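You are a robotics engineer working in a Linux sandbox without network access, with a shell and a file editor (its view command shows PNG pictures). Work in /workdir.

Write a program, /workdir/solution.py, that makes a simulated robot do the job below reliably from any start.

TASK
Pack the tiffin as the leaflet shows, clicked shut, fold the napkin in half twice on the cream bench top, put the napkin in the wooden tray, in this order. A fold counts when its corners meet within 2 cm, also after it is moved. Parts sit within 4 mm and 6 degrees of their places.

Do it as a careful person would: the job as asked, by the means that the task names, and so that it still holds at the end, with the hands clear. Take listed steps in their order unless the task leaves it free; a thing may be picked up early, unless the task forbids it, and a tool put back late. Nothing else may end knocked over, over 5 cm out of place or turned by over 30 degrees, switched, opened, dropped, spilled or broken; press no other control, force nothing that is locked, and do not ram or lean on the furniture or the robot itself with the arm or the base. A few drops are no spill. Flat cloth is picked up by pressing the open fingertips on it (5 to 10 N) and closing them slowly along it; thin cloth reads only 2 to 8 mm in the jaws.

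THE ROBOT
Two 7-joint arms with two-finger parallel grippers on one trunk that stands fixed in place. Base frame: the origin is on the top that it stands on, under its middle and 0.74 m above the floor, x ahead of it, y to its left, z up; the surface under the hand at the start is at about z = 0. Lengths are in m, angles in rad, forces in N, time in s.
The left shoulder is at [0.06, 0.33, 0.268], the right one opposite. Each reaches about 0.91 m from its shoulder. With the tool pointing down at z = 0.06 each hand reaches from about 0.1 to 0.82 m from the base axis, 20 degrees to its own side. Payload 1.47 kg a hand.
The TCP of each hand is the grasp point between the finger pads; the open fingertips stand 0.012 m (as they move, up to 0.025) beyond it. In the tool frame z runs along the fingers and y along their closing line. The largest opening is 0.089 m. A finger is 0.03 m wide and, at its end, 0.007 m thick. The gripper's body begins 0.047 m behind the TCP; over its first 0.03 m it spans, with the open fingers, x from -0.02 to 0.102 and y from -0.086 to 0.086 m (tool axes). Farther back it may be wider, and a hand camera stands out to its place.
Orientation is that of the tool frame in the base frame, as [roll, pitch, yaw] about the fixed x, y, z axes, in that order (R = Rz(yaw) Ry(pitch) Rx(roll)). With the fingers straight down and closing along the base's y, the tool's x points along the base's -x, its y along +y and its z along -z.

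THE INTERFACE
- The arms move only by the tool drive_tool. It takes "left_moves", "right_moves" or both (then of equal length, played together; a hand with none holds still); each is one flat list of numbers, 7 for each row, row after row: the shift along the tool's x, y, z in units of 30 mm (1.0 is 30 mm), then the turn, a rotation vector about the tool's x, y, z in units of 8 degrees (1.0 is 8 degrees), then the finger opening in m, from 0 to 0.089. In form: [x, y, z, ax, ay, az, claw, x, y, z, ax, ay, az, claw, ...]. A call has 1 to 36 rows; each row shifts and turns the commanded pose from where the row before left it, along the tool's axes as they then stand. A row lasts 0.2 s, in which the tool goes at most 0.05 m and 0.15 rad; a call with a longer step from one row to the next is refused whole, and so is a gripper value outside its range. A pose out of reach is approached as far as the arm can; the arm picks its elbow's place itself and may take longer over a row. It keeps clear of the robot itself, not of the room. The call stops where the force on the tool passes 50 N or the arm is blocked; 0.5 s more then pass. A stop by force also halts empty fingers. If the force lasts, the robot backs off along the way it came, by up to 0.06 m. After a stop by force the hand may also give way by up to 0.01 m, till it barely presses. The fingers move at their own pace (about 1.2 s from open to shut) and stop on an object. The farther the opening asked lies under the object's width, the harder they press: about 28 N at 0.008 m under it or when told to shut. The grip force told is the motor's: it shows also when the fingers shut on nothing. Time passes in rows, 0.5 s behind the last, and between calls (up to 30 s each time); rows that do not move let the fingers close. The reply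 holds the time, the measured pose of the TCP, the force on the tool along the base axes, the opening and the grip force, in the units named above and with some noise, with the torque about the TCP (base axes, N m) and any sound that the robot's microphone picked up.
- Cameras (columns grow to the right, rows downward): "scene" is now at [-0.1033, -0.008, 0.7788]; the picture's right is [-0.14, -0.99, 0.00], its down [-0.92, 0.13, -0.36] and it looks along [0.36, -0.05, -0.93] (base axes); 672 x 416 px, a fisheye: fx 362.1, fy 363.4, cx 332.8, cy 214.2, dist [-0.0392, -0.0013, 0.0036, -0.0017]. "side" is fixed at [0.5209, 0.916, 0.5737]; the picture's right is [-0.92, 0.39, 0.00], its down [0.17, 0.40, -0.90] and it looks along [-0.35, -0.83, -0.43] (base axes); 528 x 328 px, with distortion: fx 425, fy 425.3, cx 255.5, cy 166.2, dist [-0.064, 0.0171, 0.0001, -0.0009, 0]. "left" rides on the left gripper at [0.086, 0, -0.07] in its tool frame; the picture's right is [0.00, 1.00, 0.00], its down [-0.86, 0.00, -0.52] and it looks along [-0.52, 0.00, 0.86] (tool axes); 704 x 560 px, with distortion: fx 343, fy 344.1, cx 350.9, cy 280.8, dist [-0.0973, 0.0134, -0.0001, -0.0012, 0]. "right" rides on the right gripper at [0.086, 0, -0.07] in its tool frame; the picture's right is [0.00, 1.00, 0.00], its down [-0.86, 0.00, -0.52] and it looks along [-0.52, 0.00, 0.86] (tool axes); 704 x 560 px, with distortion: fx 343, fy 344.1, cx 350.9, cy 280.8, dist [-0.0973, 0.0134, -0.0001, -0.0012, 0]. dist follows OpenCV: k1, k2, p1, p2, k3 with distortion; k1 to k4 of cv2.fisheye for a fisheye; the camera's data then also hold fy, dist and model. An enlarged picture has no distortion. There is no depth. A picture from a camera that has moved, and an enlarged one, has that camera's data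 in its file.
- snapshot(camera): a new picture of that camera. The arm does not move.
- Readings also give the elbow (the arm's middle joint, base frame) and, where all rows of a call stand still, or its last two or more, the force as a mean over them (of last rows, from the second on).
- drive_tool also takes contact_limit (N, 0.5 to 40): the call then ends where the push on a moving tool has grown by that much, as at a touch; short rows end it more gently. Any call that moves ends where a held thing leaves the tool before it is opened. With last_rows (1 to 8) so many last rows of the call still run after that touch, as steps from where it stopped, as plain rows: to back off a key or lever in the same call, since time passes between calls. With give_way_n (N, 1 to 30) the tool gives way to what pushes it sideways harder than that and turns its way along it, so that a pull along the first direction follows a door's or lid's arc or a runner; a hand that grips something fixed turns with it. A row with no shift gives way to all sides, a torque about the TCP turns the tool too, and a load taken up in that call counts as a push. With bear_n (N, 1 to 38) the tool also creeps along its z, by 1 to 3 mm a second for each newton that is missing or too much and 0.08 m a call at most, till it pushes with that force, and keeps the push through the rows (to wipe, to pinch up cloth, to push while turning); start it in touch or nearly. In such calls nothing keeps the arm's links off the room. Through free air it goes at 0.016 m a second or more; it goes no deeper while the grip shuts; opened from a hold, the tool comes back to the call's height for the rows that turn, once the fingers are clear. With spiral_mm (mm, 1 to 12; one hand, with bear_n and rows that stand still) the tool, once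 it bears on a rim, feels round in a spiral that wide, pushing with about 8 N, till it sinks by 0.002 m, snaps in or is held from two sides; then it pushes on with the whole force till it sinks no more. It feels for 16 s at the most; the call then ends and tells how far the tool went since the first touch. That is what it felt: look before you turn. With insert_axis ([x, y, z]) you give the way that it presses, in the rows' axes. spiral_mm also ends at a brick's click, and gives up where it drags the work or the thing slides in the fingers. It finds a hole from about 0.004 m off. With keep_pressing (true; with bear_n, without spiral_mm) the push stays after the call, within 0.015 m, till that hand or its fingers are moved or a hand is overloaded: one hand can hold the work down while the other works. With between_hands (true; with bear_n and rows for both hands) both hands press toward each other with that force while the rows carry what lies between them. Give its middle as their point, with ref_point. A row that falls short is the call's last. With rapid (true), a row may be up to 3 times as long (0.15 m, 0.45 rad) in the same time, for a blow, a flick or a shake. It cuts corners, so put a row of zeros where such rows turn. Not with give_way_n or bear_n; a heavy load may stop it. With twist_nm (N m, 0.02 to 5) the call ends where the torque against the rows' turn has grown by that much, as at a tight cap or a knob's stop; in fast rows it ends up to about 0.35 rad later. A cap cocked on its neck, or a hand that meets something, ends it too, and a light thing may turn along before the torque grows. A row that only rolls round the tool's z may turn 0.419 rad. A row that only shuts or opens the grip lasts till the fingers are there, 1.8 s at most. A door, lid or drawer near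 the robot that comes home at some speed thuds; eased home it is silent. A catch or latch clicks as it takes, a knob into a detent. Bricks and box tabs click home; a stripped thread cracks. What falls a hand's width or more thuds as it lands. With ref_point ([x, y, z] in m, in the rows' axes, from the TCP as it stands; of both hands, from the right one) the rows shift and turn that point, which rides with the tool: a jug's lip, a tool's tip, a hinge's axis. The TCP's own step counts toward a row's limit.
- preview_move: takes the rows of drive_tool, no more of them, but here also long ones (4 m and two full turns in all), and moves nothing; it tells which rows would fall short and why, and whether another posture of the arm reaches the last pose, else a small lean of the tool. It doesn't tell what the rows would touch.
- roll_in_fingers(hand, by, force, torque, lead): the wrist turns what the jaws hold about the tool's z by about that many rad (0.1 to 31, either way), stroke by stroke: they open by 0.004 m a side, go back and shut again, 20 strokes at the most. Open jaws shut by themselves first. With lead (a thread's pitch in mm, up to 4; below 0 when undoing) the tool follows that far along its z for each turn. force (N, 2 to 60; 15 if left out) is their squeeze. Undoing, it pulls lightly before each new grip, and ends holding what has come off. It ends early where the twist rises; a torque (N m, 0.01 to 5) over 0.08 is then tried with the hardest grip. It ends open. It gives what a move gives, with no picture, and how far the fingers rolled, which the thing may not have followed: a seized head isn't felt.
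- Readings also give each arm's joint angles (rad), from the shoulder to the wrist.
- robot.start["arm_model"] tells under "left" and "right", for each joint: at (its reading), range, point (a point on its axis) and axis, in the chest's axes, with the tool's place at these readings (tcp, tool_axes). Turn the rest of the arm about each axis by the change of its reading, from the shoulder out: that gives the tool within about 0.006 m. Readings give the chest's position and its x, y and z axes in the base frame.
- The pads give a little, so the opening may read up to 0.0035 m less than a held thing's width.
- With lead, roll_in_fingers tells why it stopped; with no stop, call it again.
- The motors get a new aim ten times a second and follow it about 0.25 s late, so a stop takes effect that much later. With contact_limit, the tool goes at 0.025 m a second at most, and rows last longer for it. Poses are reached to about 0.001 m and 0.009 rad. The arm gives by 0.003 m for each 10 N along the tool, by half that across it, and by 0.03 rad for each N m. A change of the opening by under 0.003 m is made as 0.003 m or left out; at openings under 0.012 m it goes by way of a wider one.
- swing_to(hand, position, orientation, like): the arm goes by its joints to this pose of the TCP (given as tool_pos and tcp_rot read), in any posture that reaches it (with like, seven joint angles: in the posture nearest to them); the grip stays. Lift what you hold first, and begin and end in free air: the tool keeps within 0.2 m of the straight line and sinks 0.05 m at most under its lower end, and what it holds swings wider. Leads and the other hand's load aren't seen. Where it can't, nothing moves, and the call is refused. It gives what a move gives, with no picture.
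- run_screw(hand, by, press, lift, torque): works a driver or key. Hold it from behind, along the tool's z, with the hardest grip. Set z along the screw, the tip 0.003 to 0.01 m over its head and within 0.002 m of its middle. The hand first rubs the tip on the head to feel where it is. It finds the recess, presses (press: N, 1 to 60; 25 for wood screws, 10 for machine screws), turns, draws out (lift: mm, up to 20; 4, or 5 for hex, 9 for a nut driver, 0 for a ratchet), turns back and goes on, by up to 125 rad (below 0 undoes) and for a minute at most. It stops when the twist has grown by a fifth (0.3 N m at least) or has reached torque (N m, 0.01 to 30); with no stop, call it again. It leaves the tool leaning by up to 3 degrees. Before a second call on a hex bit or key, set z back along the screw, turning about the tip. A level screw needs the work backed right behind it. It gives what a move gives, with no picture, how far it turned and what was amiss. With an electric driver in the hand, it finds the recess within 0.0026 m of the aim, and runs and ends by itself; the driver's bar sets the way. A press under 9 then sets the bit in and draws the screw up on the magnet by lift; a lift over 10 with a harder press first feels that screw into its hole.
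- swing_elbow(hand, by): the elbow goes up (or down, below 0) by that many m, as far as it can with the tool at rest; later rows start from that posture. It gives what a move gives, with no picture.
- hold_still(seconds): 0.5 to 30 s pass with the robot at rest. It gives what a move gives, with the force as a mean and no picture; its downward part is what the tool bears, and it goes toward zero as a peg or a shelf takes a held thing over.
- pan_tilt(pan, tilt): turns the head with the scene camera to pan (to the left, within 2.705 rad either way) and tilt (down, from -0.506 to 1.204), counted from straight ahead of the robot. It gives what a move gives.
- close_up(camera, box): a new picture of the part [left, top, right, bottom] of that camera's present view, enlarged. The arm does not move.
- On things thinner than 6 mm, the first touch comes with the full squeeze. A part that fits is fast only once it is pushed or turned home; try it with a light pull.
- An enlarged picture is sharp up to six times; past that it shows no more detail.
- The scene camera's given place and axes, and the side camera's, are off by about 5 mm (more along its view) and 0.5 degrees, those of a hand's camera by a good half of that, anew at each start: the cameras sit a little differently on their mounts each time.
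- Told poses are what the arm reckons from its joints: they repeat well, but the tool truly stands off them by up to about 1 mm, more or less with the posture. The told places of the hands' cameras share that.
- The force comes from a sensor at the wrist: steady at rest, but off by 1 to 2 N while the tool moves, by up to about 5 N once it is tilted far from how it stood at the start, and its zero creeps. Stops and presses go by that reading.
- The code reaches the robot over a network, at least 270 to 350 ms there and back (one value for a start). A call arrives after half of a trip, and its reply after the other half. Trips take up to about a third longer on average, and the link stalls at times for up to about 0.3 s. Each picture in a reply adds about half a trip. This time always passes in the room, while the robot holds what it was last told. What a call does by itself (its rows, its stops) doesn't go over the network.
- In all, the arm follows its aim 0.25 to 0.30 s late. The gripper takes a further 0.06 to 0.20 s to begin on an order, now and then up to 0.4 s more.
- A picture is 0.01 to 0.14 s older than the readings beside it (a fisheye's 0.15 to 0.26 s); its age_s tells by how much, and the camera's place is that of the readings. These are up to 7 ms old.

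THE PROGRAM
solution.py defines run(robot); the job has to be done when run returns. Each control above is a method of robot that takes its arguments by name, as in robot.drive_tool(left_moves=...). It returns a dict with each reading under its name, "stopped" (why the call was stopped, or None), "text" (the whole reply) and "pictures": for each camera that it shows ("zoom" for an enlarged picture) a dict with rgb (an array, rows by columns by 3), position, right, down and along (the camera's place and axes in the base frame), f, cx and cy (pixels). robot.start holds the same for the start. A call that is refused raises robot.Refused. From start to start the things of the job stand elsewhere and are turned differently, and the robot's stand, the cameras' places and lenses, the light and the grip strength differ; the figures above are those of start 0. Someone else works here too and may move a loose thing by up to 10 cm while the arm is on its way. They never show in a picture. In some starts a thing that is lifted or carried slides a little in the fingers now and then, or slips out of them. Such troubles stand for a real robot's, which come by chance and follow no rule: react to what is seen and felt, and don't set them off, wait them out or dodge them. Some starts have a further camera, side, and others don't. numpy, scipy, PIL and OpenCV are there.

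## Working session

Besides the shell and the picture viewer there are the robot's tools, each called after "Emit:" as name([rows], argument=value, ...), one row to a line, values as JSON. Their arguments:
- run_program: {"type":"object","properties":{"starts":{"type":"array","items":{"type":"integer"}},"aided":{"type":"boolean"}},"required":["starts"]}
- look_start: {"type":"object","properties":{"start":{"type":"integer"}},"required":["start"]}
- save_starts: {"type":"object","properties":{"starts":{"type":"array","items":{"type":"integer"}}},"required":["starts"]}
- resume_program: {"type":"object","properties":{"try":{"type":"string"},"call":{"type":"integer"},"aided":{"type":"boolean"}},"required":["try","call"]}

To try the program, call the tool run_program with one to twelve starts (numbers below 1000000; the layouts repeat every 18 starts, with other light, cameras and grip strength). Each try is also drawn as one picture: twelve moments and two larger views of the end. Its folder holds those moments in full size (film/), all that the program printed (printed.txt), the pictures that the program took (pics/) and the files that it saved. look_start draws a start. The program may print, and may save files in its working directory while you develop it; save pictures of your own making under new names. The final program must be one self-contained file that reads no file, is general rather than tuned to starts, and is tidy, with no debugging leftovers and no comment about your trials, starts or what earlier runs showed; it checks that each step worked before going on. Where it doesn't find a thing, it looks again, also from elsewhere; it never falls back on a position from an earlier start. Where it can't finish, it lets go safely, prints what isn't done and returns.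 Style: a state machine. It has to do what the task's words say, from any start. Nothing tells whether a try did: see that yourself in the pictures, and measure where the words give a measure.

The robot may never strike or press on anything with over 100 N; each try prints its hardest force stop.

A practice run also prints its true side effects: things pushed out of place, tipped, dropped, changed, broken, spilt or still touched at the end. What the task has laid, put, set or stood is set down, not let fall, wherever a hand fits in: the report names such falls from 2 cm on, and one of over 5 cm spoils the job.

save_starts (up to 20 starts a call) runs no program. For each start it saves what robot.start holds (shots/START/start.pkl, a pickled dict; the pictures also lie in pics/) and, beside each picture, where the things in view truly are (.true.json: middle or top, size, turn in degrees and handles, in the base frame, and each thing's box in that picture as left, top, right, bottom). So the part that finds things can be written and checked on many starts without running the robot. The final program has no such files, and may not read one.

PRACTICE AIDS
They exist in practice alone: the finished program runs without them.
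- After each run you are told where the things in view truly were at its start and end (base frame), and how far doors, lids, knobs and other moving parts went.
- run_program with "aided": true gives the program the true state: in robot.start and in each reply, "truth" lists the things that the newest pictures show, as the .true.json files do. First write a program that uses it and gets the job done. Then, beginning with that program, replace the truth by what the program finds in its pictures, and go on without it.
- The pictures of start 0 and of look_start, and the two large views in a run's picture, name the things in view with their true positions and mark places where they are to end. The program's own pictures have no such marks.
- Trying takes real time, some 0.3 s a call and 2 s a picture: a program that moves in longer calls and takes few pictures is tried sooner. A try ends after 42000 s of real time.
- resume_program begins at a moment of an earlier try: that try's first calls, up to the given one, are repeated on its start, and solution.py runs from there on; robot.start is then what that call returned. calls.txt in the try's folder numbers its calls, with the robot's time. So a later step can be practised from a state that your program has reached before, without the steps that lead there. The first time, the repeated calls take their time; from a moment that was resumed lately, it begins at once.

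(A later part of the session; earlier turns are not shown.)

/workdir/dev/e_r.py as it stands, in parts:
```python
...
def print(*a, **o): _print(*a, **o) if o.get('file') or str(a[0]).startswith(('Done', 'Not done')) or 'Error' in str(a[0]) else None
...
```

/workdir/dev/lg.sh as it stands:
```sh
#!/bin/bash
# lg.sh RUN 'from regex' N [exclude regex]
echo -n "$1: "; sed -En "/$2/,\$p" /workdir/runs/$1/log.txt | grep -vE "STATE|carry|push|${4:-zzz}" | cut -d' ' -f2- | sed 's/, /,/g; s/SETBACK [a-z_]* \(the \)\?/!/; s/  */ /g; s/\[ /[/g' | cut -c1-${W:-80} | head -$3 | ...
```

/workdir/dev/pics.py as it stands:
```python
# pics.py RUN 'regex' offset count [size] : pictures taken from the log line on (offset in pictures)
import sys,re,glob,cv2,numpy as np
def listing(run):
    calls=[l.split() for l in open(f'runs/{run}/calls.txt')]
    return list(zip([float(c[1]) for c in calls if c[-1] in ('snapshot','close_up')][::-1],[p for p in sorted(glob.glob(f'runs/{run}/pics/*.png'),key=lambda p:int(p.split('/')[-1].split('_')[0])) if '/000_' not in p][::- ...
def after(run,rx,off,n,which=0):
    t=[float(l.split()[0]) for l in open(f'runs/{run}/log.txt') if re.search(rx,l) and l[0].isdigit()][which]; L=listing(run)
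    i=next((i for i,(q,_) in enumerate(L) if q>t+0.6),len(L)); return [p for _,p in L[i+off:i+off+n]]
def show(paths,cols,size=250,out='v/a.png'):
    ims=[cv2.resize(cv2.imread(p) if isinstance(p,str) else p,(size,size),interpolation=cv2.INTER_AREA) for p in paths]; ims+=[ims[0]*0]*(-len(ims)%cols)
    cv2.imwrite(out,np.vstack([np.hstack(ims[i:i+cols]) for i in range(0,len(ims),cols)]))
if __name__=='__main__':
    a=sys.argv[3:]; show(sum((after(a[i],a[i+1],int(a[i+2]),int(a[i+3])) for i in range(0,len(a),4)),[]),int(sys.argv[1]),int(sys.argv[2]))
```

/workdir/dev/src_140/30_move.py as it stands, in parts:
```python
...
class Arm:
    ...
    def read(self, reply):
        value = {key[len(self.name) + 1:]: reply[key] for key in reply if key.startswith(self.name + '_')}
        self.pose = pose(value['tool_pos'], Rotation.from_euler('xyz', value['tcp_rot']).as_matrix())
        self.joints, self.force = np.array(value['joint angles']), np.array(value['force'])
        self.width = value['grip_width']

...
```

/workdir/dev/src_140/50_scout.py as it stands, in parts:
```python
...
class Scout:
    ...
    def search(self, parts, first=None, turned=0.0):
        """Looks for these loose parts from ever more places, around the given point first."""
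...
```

View /workdir/v/a.png

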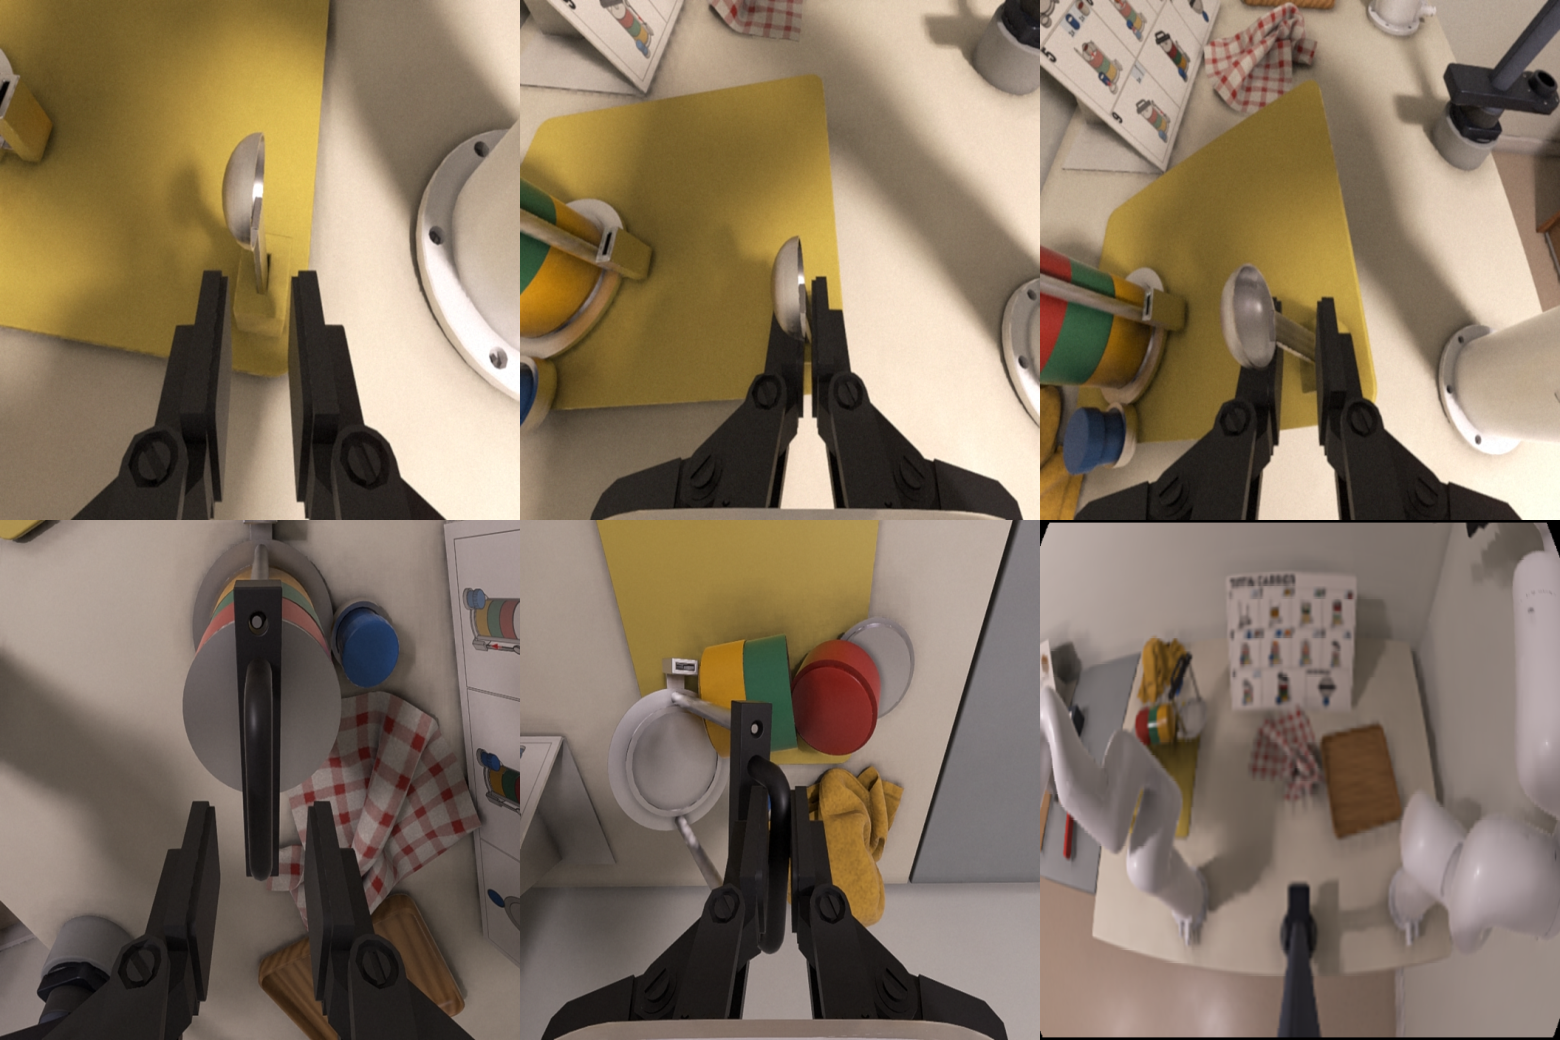

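```bash
cd /workdir; cat src/42_things.py; grep -n "BOARD_TOP\b.*=\|POST_SHOULDER.*=\|SLOT_TOP.*=\|HOLDER" src/*.py | head
```

```text
# ------------------------------------------------------ the tiffin's parts
# Each has its outline, patches of colour and balls in its own frame, and knows where to guess it in pictures.

@dataclass
class Hold:
    """Ways to hold a part: tool poses in its frame with their merits, and what the jaws read on it."""
    grasps: np.ndarray
    merits: np.ndarray
    width: float
    slack: float = 0.018
    entry: tuple = (0, 0, 0)    # how far from its place on the part the hand comes down
    beyond: float = 0.0         # how far the fingertips feel on for the ground


@dataclass(eq=False)
class Part:
    """A round part: its size and colours, where its foot belongs in the carrier, and how it is held."""
    name: str
    radius: float
    height: float
    wall: str
    top: str
    seat: np.ndarray
    tips: np.ndarray    # the middle of the fingertips that hold it
    width: float        # what the jaws read on it
    base: str = None    # the part that it is lined up with, if not the carrier
    spread, tilted = STANDING, (0.005, 0.005, 0.001, 0.06, 0.06, 0.06)
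    loose = (0.003, 0.003, 0.001, 0.03, 0.03, 1e-5)
    symmetry, beside = ROUND, None
    attitudes = turn(Z, 2.4 * np.arange(150)) @ turn(Y, np.arccos(np.linspace(1, -1, 150)))

    @property
    def middle(self):
        return (0.006 if self.name == 'cover' else self.height / 2) * Z

    @property
    def inverted(self):
        return shift(self.height * Z) @ turn(X, np.pi)

    @property
    def is_lid(self):
        return self.name.endswith('lid')

    clicks = is_lid

    @property
    def nests(self):
        return self.radius == TIN_RADIUS

    @property
    def balls(self):
        size = min(self.height / 2, 0.008)
        around = (self.radius - size) * towards(np.linspace(0, 2 * np.pi, int(3 * self.radius / size)))
        layers = [around + z * Z for z in np.linspace(size, self.height - size, int(self.height / size / 1.5))]
        core = min(self.height / 2, self.radius)
        return np.vstack([balls_at(np.vstack(layers), size), [0, 0, core, core]])

    def tubes(self, frame):
        hollow = self.radius - 0.003 if self.tips[1] else -1
        return [tube(apply(frame, self.height * Z), self.radius, hollow)]

    def shape(self, eye):
        if self.is_lid and eye[2] < -0.4 * norm(eye):
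            rim, floor = (circle(self.radius - 0.0023, depth * Z) for depth in (0, 0.0105))
            return np.vstack([can(eye, self.radius, 0 * Z, self.height), rim, floor[floor[:, :2] @ eye[:2] < 0]])
        if self.is_lid:
            return can(eye, self.radius, 0 * Z, self.height, 0.0014)
        if self.name != 'cover':
            return can(eye, self.radius, 0.0016 * Z, self.height - 0.0016)
        return np.vstack([circle(self.radius, 0.006 * Z), can(eye, self.width / 2, 0.02 * Z, 0.006)])

    def patches(self, eye):
        around = towards(heading(eye) + np.linspace(-0.6, 0.6, 7))
        wall = np.vstack([self.radius * around + share * self.height * Z for share in (0.4, 0.65)])
        face = self.radius * np.vstack([share * around for share in (-0.2, 0.2, 0.6)])
        rise, sideways = eye[2] / norm(eye), norm(eye[:2]) - self.radius > 0.2 * abs(eye[2])
        patches = (face + self.height * Z, self.top), (face, self.wall), (wall, self.wall)
        return compress(patches, (rise > 0.55, rise < -0.4, sideways and (self.height > 0.03 or rise <= 0.55)))

    def guesses(self, views, room, low, high):
        rim = BOARD_TOP / 2 + (0.006 if self.name == 'cover' else self.height)
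        middles = distinct([middle for view in views
                            for middle in find_circles(view, low, high, rim, [self.radius], 7)])
        return [frame for middle in middles for frame in room.stances(middle, self.radius)]

    def end_agrees(self, view, frame):
        """Above 0 if the end that faces the eye looks as it should: the open one uneven, the closed one even."""
        eye = apply(inverse(frame), view.eye)
        across = np.linspace(0.4, -0.8, 13)[:, None, None] * towards(heading(eye) + np.array([-0.5, 0, 0.5]))
        points = apply(frame, self.radius * across + self.height * (eye[2] > 0) * Z)
        tones = sample(view.tones, view.project(points)).max(-1)
        uneven = np.clip(np.median(abs(tones[3:] - tones[:-3]).max(0)) - 0.11, -0.05, 0.05)
        return uneven * unit(eye)[2] ** 3 * (-1 if self.is_lid else 1)

    def settled(self, frame, views, room):
        """A pose that was fitted freely, with the right end up, and level on the ground if it is nearly so."""
        if self.wall == self.top != 'pale' and sum(self.end_agrees(view, frame) for view in views) < 0:
            frame = frame @ self.inverted
        foot, axis = place_of(frame), frame[:3, 2]
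        if axis[2] > np.cos(3 * DEG) and norm(foot - room.on_ground(foot)) < 0.003:
            return shift(room.on_ground(foot))
        return upright(foot, heading(axis)) @ turn(Y, np.arctan2(norm(axis[:2]), axis[2]))

    def hold(self):
        """A tin by its rim, the others across their middle."""
        sides, pitches = ((0, np.pi), (0,)) if self.tips[1] else ((0,), (0, -10, 10, -20))
        yaw, side, pitch = choices(ROUND, sides, np.array(pitches) * DEG)
        grasps = turn(Z, yaw) @ shift(self.tips) @ pointing(side, pitch)
        return Hold(by_tips(grasps, self.width), -0.03 * abs(pitch), self.width)

    def aslant(self, inverted):
        """Overturned, so slantwise that the hand can turn it up."""
        pitches = np.array([57, -33] if inverted else [57, -33, 70, -46, 85, -61]) * DEG
        yaw, side, pitch = choices(ROUND[::2], (0, np.pi)[:1 + self.nests], pitches)
        tips = self.tips + 0.008 * Z if self.nests else max(self.height / 2, 0.0105) * Z
        grasps, width = turn(Z, yaw) @ shift(tips) @ pointing(side, pitch) @ shift(0.005 * Z), max(self.width, 0.008)
        return Hold(by_tips(self.inverted @ grasps if inverted else grasps, width), -0.02 * abs(pitch - 0.2), width)


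class Handle:
    """The origin lies in the middle of the bar's underside; x runs along the bar and z into the loop."""
    name, seat, base, is_lid, clicks, nests = 'handle', POST_SHOULDER * Z, None, False, True, False
    spread = tilted = 0.005, 0.005, 0.002, 0.06, 0.06, 0.05
    loose = 0.003, 0.003, 0.003, 0.08, 0.05, 0.05
    symmetry, beside = np.array([0, np.pi]), None
    bend = towards(np.linspace(0, np.pi / 2, 5))[:, :2] * 0.01 + (LOOP_HALF - 0.01, LOOP_TOP - 0.01)
    half = np.vstack([(LOOP_HALF, 0.018), (LOOP_HALF, 0.022), bend, np.c_[[0.02, 0.014, 0.008, 0.003], [LOOP_TOP] * 4]])
    loop = np.insert(np.vstack([half, half[::-1] * [-1, 1]]), 1, 0, axis=1)
    balls = np.vstack([balls_at(vector(np.linspace(-0.053, 0.053, 12), 0, BAR_HALF[2]), 0.009),
                       balls_at(loop, LOOP_RADIUS)])

    def tubes(self, frame):
        return [tube(ball[:3] + ball[3] * Z, ball[3], height=0.03)
                for ball in moved_balls(frame, self.balls[[0, 2, 4, 7, 9, 11, 13, 16, 19, 22, 25, 28, 31]])]

    def shape(self, eye):
        return np.vstack([block(eye, BAR_HALF[2] * Z, BAR_HALF), rod(eye, self.loop, LOOP_RADIUS)])

    def patches(self, eye):
        return [(self.balls[:12, :3], 'black'), (self.loop, 'black')]

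    def guesses(self, views, room, low, high):
        """Lying or standing, also with one end on the board."""
        def pattern(x, y):
            beyond = np.maximum(abs(x) - BAR_HALF[0], abs(y) - 0.007)
            return np.where(beyond < 0, 1.0, -1.0) * ((beyond < 0) | (beyond > 0.012))

        for view in views:
            for _, bar in find_pattern(*colour_map(view, 'black', low, high, 0.014, 0.002), pattern, 0.085,
                                       np.arange(0, 180, 5) * DEG, 2):
                for frame, posture, aside in product((bar, bar @ turn(Z, np.pi)), (LYING, np.eye(4)), (0, 0.01)):
                    ends = np.array([room.on_ground(apply(frame, (end * BAR_HALF[0], aside, 0))) for end in (-1, 1)])
                    slope = turn(Y, (ends[0, 2] - ends[1, 2]) / (2 * BAR_HALF[0]))
                    yield upright(ends.mean(0), yaw_of(frame)) @ slope @ posture

    def hold(self):
        """Standing, by the top of its loop, with the fingertips just over the bar."""
        grasps = shift(0.013 * Z) @ pointing(self.symmetry)
        return Hold(by_tips(grasps, 2 * LOOP_RADIUS), np.zeros(2), 2 * LOOP_RADIUS, 0.022)

    def by_end(self):
        """Lying, by one end of its bar."""
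        end, side, lean = choices((1, -1), (0, np.pi), np.arange(-45, 46, 15) * DEG)
        turns = turn(X, -np.pi / 2) @ pointing(side, lean)
        along = 0.057 + 0.01 * np.maximum(end * turns[:, 0, 2], 0)
        grasps = shift(vector(end * along, 0.0095 * abs(np.sin(lean)) - 0.0045, BAR_HALF[2])) @ turns
        return Hold(by_tips(grasps, 2 * BAR_HALF[2]), -0.015 * abs(lean), 2 * BAR_HALF[2], 0.016)

    def by_legs(self):
        """Lying, across both legs of its loop, with the camera on the loop's side."""
        pitch, width = np.array([90, 84]) * DEG, 2 * (LOOP_HALF + LOOP_RADIUS)
        grasps = shift(0.028 * Z) @ pointing(-np.pi / 2, pitch) @ shift(0.004 * Z)
        return Hold(by_tips(grasps, width), np.array([0, -0.005]), width, OPEN - width, 0.005 * Z)


class Tiffin(Handle):
    """The closed tiffin, known and held by its handle."""
    name = 'carrier'

    def tubes(self, frame):
        return super().tubes(frame) + [tube(place_of(frame), 0.058)]


@dataclass(eq=False)
class Spoon:
    """The origin is the end of the stem; z runs to the bowl and x into its dome."""
    hidden: float    # how much of the stem a slot hides
    name, seat, base, is_lid, clicks, nests = 'spoon', SLOT + 0.004 * Z, None, False, False, False
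    spread = 0.005, 0.005, 0.0003, 0.01, 0.01, 0.2
    loose = tilted = 0.003, 0.003, 0.001, 0.05, 0.05, 0.05
    symmetry, beside = np.array([np.pi]), vector(-0.04, 0, 0.044)
    middle, radius, wall, top = BOWL, BOWL_SIZE[1], 'steel', 'steel'
    balls = np.vstack([balls_at(np.outer(np.arange(0.006, 0.08, 0.01), Z), 0.006), [*BOWL, radius]])
    lying = shift(0.0011 * Z) @ turn(Y, np.array([-90, 84]) * DEG)
    attitudes = np.vstack(turn(Z, np.arange(0, 360, 6)[:, None] * DEG) @ turn(Y, np.array([-105, -88, 84, 102]) * DEG))

    def tubes(self, frame):
        return [tube(apply(frame, BOWL) + 0.014 * Z, 0.014)]

    def shape(self, eye):
        rise, angles = np.arange(0.078, self.hidden, -0.003), np.linspace(0, 2 * np.pi, 33)
        ray = unit((eye - BOWL) / BOWL_SIZE)
        aside = unit(np.cross(ray, Z))
        contour = BOWL_SIZE * (np.outer(np.cos(angles), aside) + np.outer(np.sin(angles), np.cross(ray, aside)))
        dome = lines(BOWL + contour, np.gradient(contour, axis=0))[contour[:, 0] > 0]
        rim = BOWL_SIZE * vector(0, np.cos(angles), np.sin(angles))
        rim = lines(BOWL + rim, np.gradient(rim, axis=0))[(eye[0] < 0) | (rim @ ray > 0)]
        stem = [lines(vector(-0.0011 * side * np.sign(eye[0] * eye[1]), side * (0.0065 - 0.019 * rise), rise), Z)
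                for side in (1, -1)]
        end = lines(vector(0, np.linspace(-0.004, 0.004, 7)), Y, 2.0 * (not self.hidden))
        return np.vstack([dome, rim, *stem, end])

    def patches(self, eye):
        return [(BOWL + 0.004 * np.array([X, X + Y, X - Y, X + Z, X - Z]), 'steel')]

    def settled(self, frame, views, room):
        """A lying pose that was fitted freely, not rolled, and with the dome up unless it has room under the rim."""
        bowl, axis = apply(frame, BOWL), frame[:3, 2]
        up = frame[2, 0] > 0 or bowl[2] < room.on_ground(bowl)[2] + 0.006
        return upright(place_of(frame), heading(axis)) @ turn(Y, np.arccos(axis[2])) @ turn(Z, np.pi * up)

    def by_edges(self, place, spots, leans):
        """Lying, by the edges of its stem: so far from its end, with the hand leaning so many degrees to that end."""
        spot, side, lean = choices(spots, (0, np.pi), np.array(leans) * DEG)
        up = np.sign(place[2, 0])
        tips = vector(up * (0.001 + 0.006 * abs(np.sin(lean))), 0, spot)
        grasps = shift(tips) @ turn(Y, up * (np.pi / 2 + lean)) @ pointing(side)
        return Hold(by_tips(grasps, 0.012), -0.03 * abs(lean) - 0.5 * spot, 0.012, 0.012, beyond=0.0035)

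    def hold(self):
        """By the flats of its stem, from the side."""
        yaw, pitch = choices((np.pi / 2, -np.pi / 2), np.array([55, 45, 65]) * DEG)
        grasps = shift(0.057 * Z) @ pointing(yaw, pitch) @ shift(0.009 * Z)
        return Hold(by_tips(grasps, 0), -0.01 * abs(pitch - 55 * DEG), 0.002, 0.016)


def tin(colour, top, level):
    return Part(colour + ' tin', TIN_RADIUS, 0.04, colour, top, (0.005 + level * TIN_PITCH) * Z,
                vector(0, 0.0405, 0.025), 0.006)


HANDLE, TIFFIN, SPOON, LOOSE_SPOON = Handle(), Tiffin(), Spoon(0.035), Spoon(0)
PARTS = [tin('yellow', 'yellow', 0), tin('green', 'pale', 1), tin('red', 'pale', 2),
         Part('salt pot', 0.018, 0.036, 'blue', 'pale', SALT_RING + 0.004 * Z, 0.02 * Z, 0.036),
         Part('pickle pot', 0.018, 0.025, 'pale', 'red', 0.081 * Z, 0.011 * Z, 0.0345, 'red tin'),
         Part('salt lid', 0.021, 0.013, 'blue', 'blue', SALT_RING + 0.031 * Z, 0.003 * Z, 0.0416, 'salt pot'),
         Part('pickle lid', 0.021, 0.013, 'orange', 'orange', 0.097 * Z, 0.003 * Z, 0.0416, 'pickle pot'),
         Part('cover', TIN_RADIUS, 0.026, 'pale', 'pale', 0.113 * Z, 0.016 * Z, 0.0192), HANDLE, SPOON]
NAMED = {part.name: part for part in PARTS}
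src/25_shapes.py:7:BOARD_HALF, BOARD_TOP = np.array([0.17, 0.125]), 0.009
src/25_shapes.py:8:POSTS, POST_RADIUS, POST_SHOULDER, POST_TOP = vector([0.0507, -0.0507], 0), 0.0048, 0.142, 0.153
src/25_shapes.py:9:SALT_RING, SLOT, SLOT_TOP = vector(0, -0.0785), vector(0.0744, 0), 0.035
src/25_shapes.py:14:BOWL, BOWL_SIZE, HOLDER = 0.093 * Z, np.array([0.0104, 0.0135, 0.0135]), vector(-0.1475, 0.095, 0.013)
src/42_things.py:83:        rim = BOARD_TOP / 2 + (0.006 if self.name == 'cover' else self.height)
src/50_scout.py:167:            holder = self.room.board @ turn(Z, side) @ shift(HOLDER)
src/55_pack.py:536:            errand = Errand(TIFFIN, TIFFIN.hold(), site[None] @ seat, height=POST_SHOULDER + 0.017, step=0.008)
```

```bash
cd /workdir; python3 - <<'E'
import glob,re,numpy as np
rows=[];tif=[]
for f in sorted(glob.glob('runs/*/log.txt')):
    r=int(f.split('/')[1].split('_')[0])
    if r<60: continue
    L=open(f).read().splitlines(); park=False
    for i,l in enumerate(L):
        if ' STATE ' in l: park='park' in l
        m=re.search(r' held \[(.*?)\] \[(.*?)\] (\S+)',l)
        if m:
            d=np.array(m[1].split(),float); a=np.array(m[2].split(),float)
            (tif if park else rows).append((f.split('/')[1],d,a,float(m[3])))
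        if park and ('SETBACK' in l): print(f.split('/')[1],l[:90])
        m=re.search(r' down \[(.*?)\]',l)
        if m and park: tif[-1]=tif[-1]+(m[1],)
print(len(rows),len(tif))
for t in tif:
    if abs(t[1]).max()>2 or abs(t[2]).max()>2: print('T',*t)
z=np.array([r[1][2] for r in rows if r[3]>0.4]); print(np.sort(z)[:40])
E
```

```text
135_start163 997 SETBACK park it slipped out of the fingers
135_start163 1011 SETBACK park the carrier is not to be seen
135_start163 1127 SETBACK park the hands find no way to move the tiffin
135_start163 1135 SETBACK park the hands find no way to move the tiffin
135_start163 1152 SETBACK park the hands find no way to move the tiffin
135_start163 1163 SETBACK park the hands find no way to move the tiffin
135_start163 1174 SETBACK park the hands find no way to move the tiffin
135_start163 1185 SETBACK park the hands find no way to move the tiffin
135_start163 1195 SETBACK park the hands find no way to move the tiffin
135_start164 973 SETBACK park it slipped out of the fingers
135_start164 1003 SETBACK park the fingers did not get the carrier
135_start164 1025 SETBACK park the carrier is no longer where it was
135_start164 1038 SETBACK park the carrier is not to be seen
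135_start164 1063 SETBACK park the fingers did not get the carrier
135_start164 1077 SETBACK park the carrier is not to be seen
135_start167 1039 SETBACK park it slipped out of the fingers
135_start167 1174 SETBACK park the hands find no way to move the tiffin
135_start167 1183 SETBACK park the hands find no way to move the tiffin
135_start167 1200 SETBACK park the hands find no way to move the tiffin
135_start167 1211 SETBACK park the hands find no way to move the tiffin
135_start167 1222 SETBACK park the hands find no way to move the tiffin
135_start167 1233 SETBACK park the hands find no way to move the tiffin
135_start167 1248 SETBACK park the hands find no way to move the tiffin
135_start169 1121 SETBACK park it slipped out of the fingers
135_start169 1153 SETBACK park the fingers did not get the carrier
135_start172 945 SETBACK park it slipped out of the fingers
135_start174 1101 SETBACK park it slipped out of the fingers
135_start179 946 SETBACK park it slipped out of the fingers
137_start180 996 SETBACK park it slipped out of the fingers
137_start181 869 SETBACK park it slipped out of the fingers
137_start182 1452 SETBACK park it slipped out of the fingers
137_start185 1136 SETBACK park it slipped out of the fingers
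137_start185 1169 SETBACK park the fingers did not get the carrier
137_start187 1108 SETBACK park it slipped out of the fingers
137_start189 1016 SETBACK park it slipped out of the fingers
137_start190 1454 SETBACK park it slipped out of the fingers
137_start192 1111 SETBACK park it slipped out of the fingers
137_start194 1202 SETBACK park it slipped out of the fingers
1119 59
T 126_start54 [ 0.6 -2.3 -0.4] [-0.8 -1.   0.1] 0.75 0, 0, 2
T 126_start63 [-2.5 -4.4  3.2] [-0.7 -0.9  0. ] 0.4 2, 5, 22
T 126_start69 [-0.6 -2.2  0.2] [-1.1 -0.  -0.2] 0.8 0, 0, 3
T 127_start58 [-0.5 -2.6 -0.3] [-2.   0.5 -0.3] 0.74 0, 0, 2
T 130_start94 [-2.4  0.2  0.3] [-1.7  0.5 -0.1] 0.71 0, -1, 3
T 130_start99 [ 2.7 -1.3 -1.3] [-0.6 -0.6  0.3] 0.85 0, -1, 2
T 131_start96 [ 1.3 -1.9 -1. ] [-2.2 -0.7 -0.3] 0.82 0, 0, 2
T 134_start156 [ 4.   0.  -0.3] [-0.7 -1.2  0.4] 0.87 1, 0, 2
T 134_start158 [-0.5 -1.1 -1.2] [-0.3 -2.2 -0.6] 0.78 0, 0, 8
T 135_start167 [ 2.5  0.8 -0.5] [-0.3 -0.7  0.2] 0.77 0, 0, 2
T 135_start169 [-1.7 -2.2  1. ] [ 0.  -0.1  0.9] 0.63 0, -1, 5
T 137_start182 [ 2.8 -1.8 -0.4] [-0.9 -0.5 -0.2] 0.8 0, 0, 1
T 137_start190 [ 2.4  0.4 -0.4] [-0.9 -0.3  0. ] 0.79 -1, 0, 2
T 137_start194 [-2.6 -1.1 -0.1] [-1.2  0.9  0.4] 0.77 0, 0, 2
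T 138_start207 [ 4.1  1.  -0.2] [-1.  -0.2 -0.1] 0.79 0, 0, 2
[-7.7 -7.6 -7.2 -6.6 -5.9 -5.9 -5.4 -5.3 -5.3 -4.2 -3.1 -3.1 -3.  -2.5
 -2.4 -2.4 -2.4 -2.3 -2.3 -2.3 -2.2 -2.2 -2.2 -2.2 -2.2 -2.2 -2.2 -2.1
 -2.1 -2.1 -2.1 -2.1 -2.1 -2.1 -2.  -2.  -2.  -2.  -2.  -2. ]
```

```bash
cd /workdir; W=110 dev/lg.sh 126_start63 'STATE park' 16; python3 dev/pics.py 4 380 126_start63 'STATE park' 1 2 134_start158 'STATE park' 1 2; grep -n "LOOP_TOP.*=" src/25*; grep -n "height=POST\|TIFFIN.hold" runs/135_start163/solution.py runs/126_start63/solution.py | cut -c1-200
```

```text
126_start63: site [424,516,7] 178|plan left -27 [0.3 -0.5 0. 2.5 0. 1.2 -0.2]|confirm carrier [-2,0,-3] (0.94,1.0)|confirm carrier [-2,0,-3] (0.9,0.88)|grip 0.0095 [0.2 0.6 0.9] [2.2 2.5 0.2]|skim 172 [0,0,0,0,0,0,0,0,0,0,0,0,0,0,0,0]|held [-2.5 -4.4 3.2] [-0.7 -0.9 0. ] 0.4|down [2,5,22]|plan left -92 [-1.8 0.6 0.6 1.8 0. 1.8 -2.7]|confirm spoon [1,-1,1] (0.71,1.0)|confirm spoon [1,0,1] (0.72,1.0)|grip 0.0025 [-1.2 -0.3 0.2] [-2.5 0. 0.6]|check ([10,20],-177.8) 0.08|carrier 0.25|!carrier is not to be seen|plan left -89 [-1.8 0.8 0.6 1.6 0. 1.9 -2.7]|
12:BAR_HALF, LOOP_HALF, LOOP_TOP, LOOP_RADIUS = np.array([0.061, 0.009, 0.0058]), 0.035, 0.036, 0.0044
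runs/135_start163/solution.py:2290:            errand = Errand(TIFFIN, TIFFIN.hold(), site[None] @ seat, height=POST_SHOULDER + 0.02)
runs/126_start63/solution.py:2053:            errand = Errand(TIFFIN, TIFFIN.hold(), site[None] @ seat, height=POST_SHOULDER + 0.03)
```

View /workdir/v/a.png

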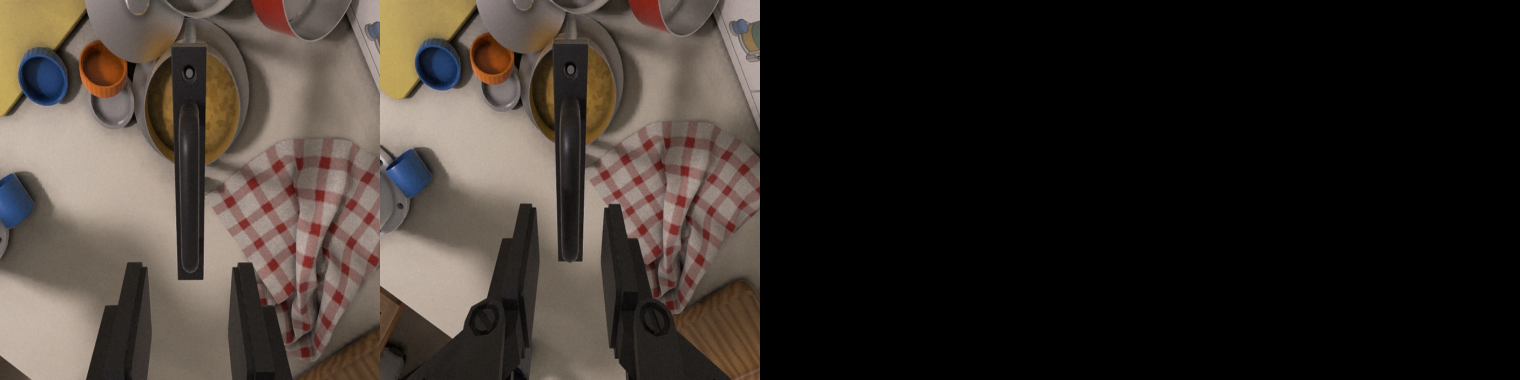

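```bash
cd /workdir; cat src/50_scout.py
```

```text
# ------------------------------------------------- keeping track of things

class Scout:
    """Finds the things, remembers where they are and tells the room about them."""

    def __init__(self, mover, eyes):
        self.mover, self.eyes, self.room = mover, eyes, mover.room
        self.carrier = None
        self.places, self.seated = {}, {}

    def record(self, part, frame):
        self.places[part.name], self.room.tubes[part.name] = frame, part.tubes(frame)

    def forget(self, part):
        self.places.pop(part.name, None)
        self.room.tubes.pop(part.name, None)

    def record_carrier(self, frame):
        own = [(0.008 * Z, 0.058), (SALT_RING + 0.012 * Z, 0.023), (SLOT + SLOT_TOP * Z, 0.012)]
        own += [(post + POST_TOP * Z, POST_RADIUS) for post in POSTS]
        self.carrier, self.room.tubes['carrier'] = frame, [tube(apply(frame, top), radius) for top, radius in own]
        for name, seat in self.seated.items():
            self.room.tubes['carrier'] += NAMED[name].tubes(frame @ seat)

    def stack(self):
        return max((part.seat[2] + part.height for part in PARTS[:3] if part.name in self.seated), default=0.0)

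    def outline(self, eye):
        """The carrier's outline as it is packed by now."""
        shown = [NAMED[name] for name in ('salt lid', 'handle') if name in self.seated]
        return np.vstack([carrier_shape(eye, self.stack(), HANDLE not in shown)]
                         + [part.shape(eye - part.seat) + [*part.seat, 0, 0, 0, 0] for part in shown])

    def survey(self, attempt):
        """Finds the board, the tray, the leaflet and the carrier; each attempt looks from elsewhere."""
        mover, room, aside = self.mover, self.room, 0.06 * attempt * (-1) ** attempt
        if not attempt:
            mover.drive({arm: [raised(arm.aim, 0.1)] for arm in mover.arms})
        mover.rest(mover.right)
        mover.travel(mover.left, shift(abs(aside) * (Z * 0.3 - X)) @ REST['left'])
        mover.call('pan_tilt', pan=2 * aside, tilt=1.1)
        views = [self.eyes.look(camera) for camera in ('scene', 'left', 'right')]
        found = {'board': find_slab(views, board_shape, 'board', BOARD_HALF, BOARD_TOP),
                 'tray': find_slab(views, tray_shape, 'wood', (TRAY_HALF, TRAY_HALF), TRAY_TOP),
                 'leaflet': find_leaflet(views)}
        self.note('survey', [round(float(merit), 2) for _, merit in found.values()])
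        for name, (sighting, merit) in found.items():
            if merit < 0.2:
                raise Setback(f'the {name} is not to be seen')
            fit(views[1:], [sighting], 0.005)
            setattr(room, name, sighting.pose)
        room.front = apply(room.leaflet, LEAFLET_LENGTH * np.sin(LEAFLET_LEAN) * X)[0] + 0.02
        room.right = min(-0.44, room.tray[1, 3] - 0.18)
        self.seek_carrier(views, (0.1, room.tray[1, 3]), (room.leaflet[0, 3], room.board[1, 3]), 0.2)

    def refit(self, name, shape, views):
        """Sets the place of the board, the tray or the leaflet right. Tells whether the pictures show it."""
        sighting, merit = best_fit(views, [Sighting(shape, getattr(self.room, name))], 0.018, step=0.002)
        self.note('refit', name, mm(place_of(sighting.pose - getattr(self.room, name))), round(float(merit), 2))
        if merit > 0.4:
            setattr(self.room, name, sighting.pose)
        return merit > 0.4

    def seek_carrier(self, views, low, high, enough=0.3):
        across = vector(0, np.linspace(-0.004, 0.004, 5))
        patches = [(SLOT + SLOT_TOP * Z + across, 'black')]
        if 'salt lid' in self.seated:
            patches.append((NAMED['salt lid'].seat + NAMED['salt lid'].height * Z + 3 * across, 'blue'))
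        sighting, merit = find_carrier(views, self.room, self.outline, patches, self.stack(), low, high)
        self.note('carrier', round(float(merit), 2))
        if merit < enough:
            raise Setback('the carrier is not to be seen')
        self.record_carrier(sighting.pose)

    def find_tray(self, arm):
        """Measures the tray anew, and looks for it all around if it has been moved."""
        view = self.eyes.look_at(arm, place_of(self.room.tray), 0.25, 0.4)
        if not self.refit('tray', tray_shape, [view]):
            sighting, merit = find_slab([view], tray_shape, 'wood', (TRAY_HALF, TRAY_HALF), TRAY_TOP)
            if merit < 0.2:
                raise Setback('the tray is not to be seen')
            self.room.tray = sighting.pose

    def covered(self, cloth):
        """The points of the carrier's footprint that lie under the cloth."""
        points = apply(self.carrier, FOOTPRINT)
        return points[cloth.query(points[:, :2])[0] < 0.003]

    def sight_carrier(self):
        return Sighting(self.outline, self.carrier, STANDING)

    def find_carrier_again(self, arm):
        """Looks for the carrier from afar and then closely: around its last place, or else all along the bench."""
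        stations = [blend(self.room.board, self.room.tray, share) for share in (0.35, 0.1, 0.6)]
        for middle in map(place_of, [self.carrier, *stations]):
            with suppress(Setback):
                for reach, distance, enough in (0.17, 0.4, 0.3), (0.03, 0.3, 0.35):
                    view = self.eyes.look_at(arm, middle + 0.04 * Z, reach + 0.09, distance, yaw=yaw_of(arm.pose) + 0.7)
                    self.seek_carrier([view], middle - reach - 0.07, middle + reach + 0.07, enough)
                    middle = place_of(self.carrier)
                return
        raise Setback('the carrier is not to be seen')

    def calibrate(self, arm, yaws):
        """Learns how the hand's camera sits on its mount, from pictures of the carrier from several sides."""
        views = [self.eyes.look_at(arm, place_of(self.carrier) + 0.05 * Z, 0.11, distance, lean * DEG, yaw * DEG)
                 for yaw, distance, lean in zip(yaws, (0.26, 0.33, 0.26), (25, 8, 25))]
        alone = [best_fit([view], self.sight_carrier().fan(6), 0.016)[0] for view in views]
        effects = np.vstack([np.c_[np.eye(2), -view.carrier[:2, :2]] for view in views])
        rough = np.linalg.lstsq(effects, np.ravel([one.pose[:2, 3] for one in alone]), rcond=0.05)[0]
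        turns = [yaw_of(inverse(self.carrier) @ one.pose) for one in alone]
        sighting, mount = alone[1], self.eyes.mounts[arm.name] + [*rough[2:], 0, 0, 0, 0]
        sighting.pose = upright((*rough[:2], self.carrier[2, 3]), yaw_of(self.carrier) + np.median(turns))
        for reach in (0.006, 0.004, 0.0025):
            mount = fit(views, [sighting], reach, mount)
        self.note('mount', mm(rough[2:]), mm(mount), [round(float(sighting.score([view])), 2) for view in views])
        if min(sighting.score([view]) for view in views) < 0.4:
            raise Setback('the pictures of the carrier do not agree')
        self.eyes.mounts[arm.name] = mount
        self.record_carrier(sighting.pose)

    def match(self, part, views, frames, reach, spread=None, expected=True):
        """The part's pose near one of these, if the pictures show it there. Glare may hide its colour."""
        def colours(guess):
            return colour_share(views, guess.pose, part.patches)

        guesses = [Sighting(part.shape, frame, spread or (part.spread if frame[2, 2] > 0.999 else part.tilted))
                   for frame in frames]
        sighting, merit = best_fit(views, guesses, reach, colours, max(0.001, reach / 8))
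        self.last = sighting and (round(float(merit - colours(sighting)), 2), round(float(colours(sighting)), 2))
        if not sighting:
            return None
        coloured, outlined = colours(sighting), merit - colours(sighting)
        shown = outlined > 0.42 and coloured > (0.15 if expected else 0.55) or expected and outlined > 0.8
        return sighting.pose if shown else None

    def search(self, parts, first=None, turned=0.0):
        """Looks for these loose parts from ever more places, around the given point first."""
        arm, views = self.mover.left, []
        board, carrier = place_of(self.room.board), place_of(self.carrier)
        first = board - 0.05 * X if first is None else first
        stations = [(first, -70), (first, 20), (first, 90), (carrier, 60),
                    (carrier, -60), (board * [0.5, 1, 1], 0), (carrier * [0.5, 1, 1], 0), (board + 0.12 * Y, -120)]
        for i, (point, yaw) in enumerate(stations):
            self.eyes.aim(arm, point, 0.4, 18 * DEG, yaw * DEG + turned)
            views.append(self.eyes.look(arm.name))
            if i == 2:
                self.refit('board', board_shape, views)
            low, high = np.maximum(point - 0.33, BENCH[0]), np.minimum(point + 0.33, BENCH[1])
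            for part in parts if i >= 2 else ():
                if part.name not in self.places:
                    frames = [frame for frame in part.guesses(views[-3:], self.room, low, high)
                              if self.room.free_top(place_of(frame), ['board', 'tray']) > 0.004]
                    frame = self.match(part, views[-3:], frames, 0.01, expected=False)
                    self.note('find', part, frame, self.last)
                    if frame is not None:
                        self.record(part, frame)
            if all(part.name in self.places for part in parts):
                return
        raise Setback(f'the {next(part.name for part in parts if part.name not in self.places)} is not to be seen')

    def find_spoon(self):
        """Looks for the spoon in the holder, which stands in one of two corners of the board."""
        for aside, side in product((130, 60, 200), (0, np.pi)):
            holder = self.room.board @ turn(Z, side) @ shift(HOLDER)
            frames = [holder @ turn(Z, yaw) for yaw in (0, np.pi)]
            self.room.tubes['spoon'] = SPOON.tubes(holder)
            view = self.eyes.look_at(self.mover.left, apply(holder, 0.06 * Z), 0.07, 0.25, 35 * DEG,
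                                     yaw_of(holder) + aside * DEG)
            frame = self.match(SPOON, [view], frames, 0.014)
            self.note('find', SPOON, frame, self.last)
            if frame is not None:
                self.room.tubes['holder'] = [tube(apply(frame, 0.032 * Z), 0.015)]
                return self.record(SPOON, frame)
        raise Setback('the spoon is not to be seen')

    def hunt(self, part, first):
        """Looks for a lost part that may lie anyhow, from afar and then closely; around the given point first."""
        board, carrier = place_of(self.room.board), place_of(self.carrier)
        for point in first, board, carrier, board * [0.4, 1, 1], carrier * [0.4, 1, 1], board + 0.2 * Y:
            yaws, size = ROUND[5::7], max(0.07, norm(part.middle))
            for reach, count, enough, *manner in (0.2, 8, 0.4, 0.4, 18 * DEG), (0.02, 2, 0.58, 0.25, 35 * DEG):
                views = [self.eyes.look_at(self.mover.left, point, reach + size, *manner, yaw) for yaw in yaws]
                sighting, merit = find_tumbled(views, part, self.room, point - reach, point + reach, count)
                self.note('find', part, sighting.pose, round(float(merit), 2), round(np.arccos(min(sighting.pose[2, 2], 1)) / DEG))
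                if merit < enough:
                    break
                point = apply(sighting.pose, part.middle)
                yaws = heading(point - carrier) + np.array([-80, 0, 80]) * DEG
            else:
                return self.record(part, part.settled(sighting.pose, views, self.room))
        raise Setback(f'the {part.name} is not to be seen')

    def picture_of(self, arm, part, frame):
        balls = moved_balls(frame, part.balls)
        middle = balls[:, :3].mean(0)
        return self.eyes.close_up(arm.name, middle, (norm(balls[:, :3] - middle) + balls[:, 3]).max() + 0.02)

    def confirm(self, arm, part):
        """Makes sure that the part still stands where it was seen, and measures it anew."""
        old = self.places[part.name]
        frame = self.match(part, [self.picture_of(arm, part, old)], [old], 0.008)
        self.note('confirm', part, frame, self.last)
        if frame is None:
            self.forget(part)
            raise Setback(f'the {part.name} is no longer where it was')
        self.record(part, frame)
        return frame

    def check_carrier(self, arm):
        """Measures the carrier anew. Tells whether it still stands about where it did."""
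        view = self.eyes.close_up(arm.name, place_of(self.carrier) + 0.06 * Z, 0.115)
        sighting, merit = best_fit([view], self.sight_carrier().fan(4), 0.006)
        self.note('check', sighting.pose, round(float(merit), 2))
        if merit > 0.35:
            self.record_carrier(sighting.pose)
        return merit > 0.35

    def sight_slot(self, arm):
        """Sets the carrier's place right by a close look at the spoon's slot."""
        view = self.eyes.close_up(arm.name, apply(self.carrier, SLOT + SLOT_TOP * Z), 0.025)
        guess = Sighting(slot_shape, self.carrier, STANDING[:5] + (1e-5,))
        sighting, merit = best_fit([view], [guess], 0.003, step=0.0005)
        self.note('check', sighting.pose, round(float(merit), 2), np.round(1000 * place_of(sighting.pose - self.carrier), 1))
        if merit < 0.3:
            raise Setback('the slot is not to be seen')
        if merit > 0.45:
            self.record_carrier(sighting.pose)

    def pickle_astray(self, arm):
        """The pickle lid's pose, and the step from there to the middle of the red tin and the carrier."""
        self.check_carrier(arm)
        red, lid = NAMED['red tin'], NAMED['pickle lid']
        home = self.carrier @ shift(red.seat)
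        view = self.picture_of(arm, red, home)
        rim, merit = best_fit([view], [Sighting(red.shape, home, STANDING)], 0.008, step=0.001)
        frame = self.match(lid, [view], [self.carrier @ shift(lid.seat)], 0.008)
        self.note('confirm', red, rim.pose, round(float(merit), 2)); self.note('confirm', lid, frame, self.last)
        if frame is None:
            raise Setback('the pickle pot is not to be seen in the red tin')
        return frame, place_of(blend(home, rim.pose, 0.7 * (merit > 0.42)) - frame) * [1, 1, 0]

    def check_seat(self, arm, part, seat, felt, expected=True):
        """Tells whether the part is seen in this seat, and was felt to go home. If it is only near, that is noted."""
        self.forget(part)
        if part is SPOON:
            self.eyes.aim(arm, apply(self.carrier, SLOT + 0.06 * Z), 0.27, 35 * DEG, yaw_of(self.carrier))
        if not self.check_carrier(arm):
            self.find_carrier_again(arm)
        home, spread = self.carrier @ seat, STANDING if part is HANDLE else part.loose
        frame = self.match(part, [self.picture_of(arm, part, home)], [home], 0.008, spread, expected)
        self.note('seat', part, frame, self.last, None if frame is None else (mm(place_of(inverse(home) @ frame)), round(np.arccos(min(frame[2, 2], 1)) / DEG)))
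        if frame is None:
            return False
        allowed = {'handle': 0.006, 'pickle pot': 0.007, 'pickle lid': 0.005}.get(part.name, 0.004)
        if not felt or apart(frame, self.carrier @ shift(part.seat)) > allowed or frame[2, 2] < np.cos(6 * DEG):
            self.seated.pop(part.base if part.is_lid and not felt else None, None)
            self.record_carrier(self.carrier)
            self.record(part, frame)
            return False
        self.seated[part.name] = seat if part is HANDLE else inverse(self.carrier) @ frame
        self.record_carrier(self.carrier)
        return True
```

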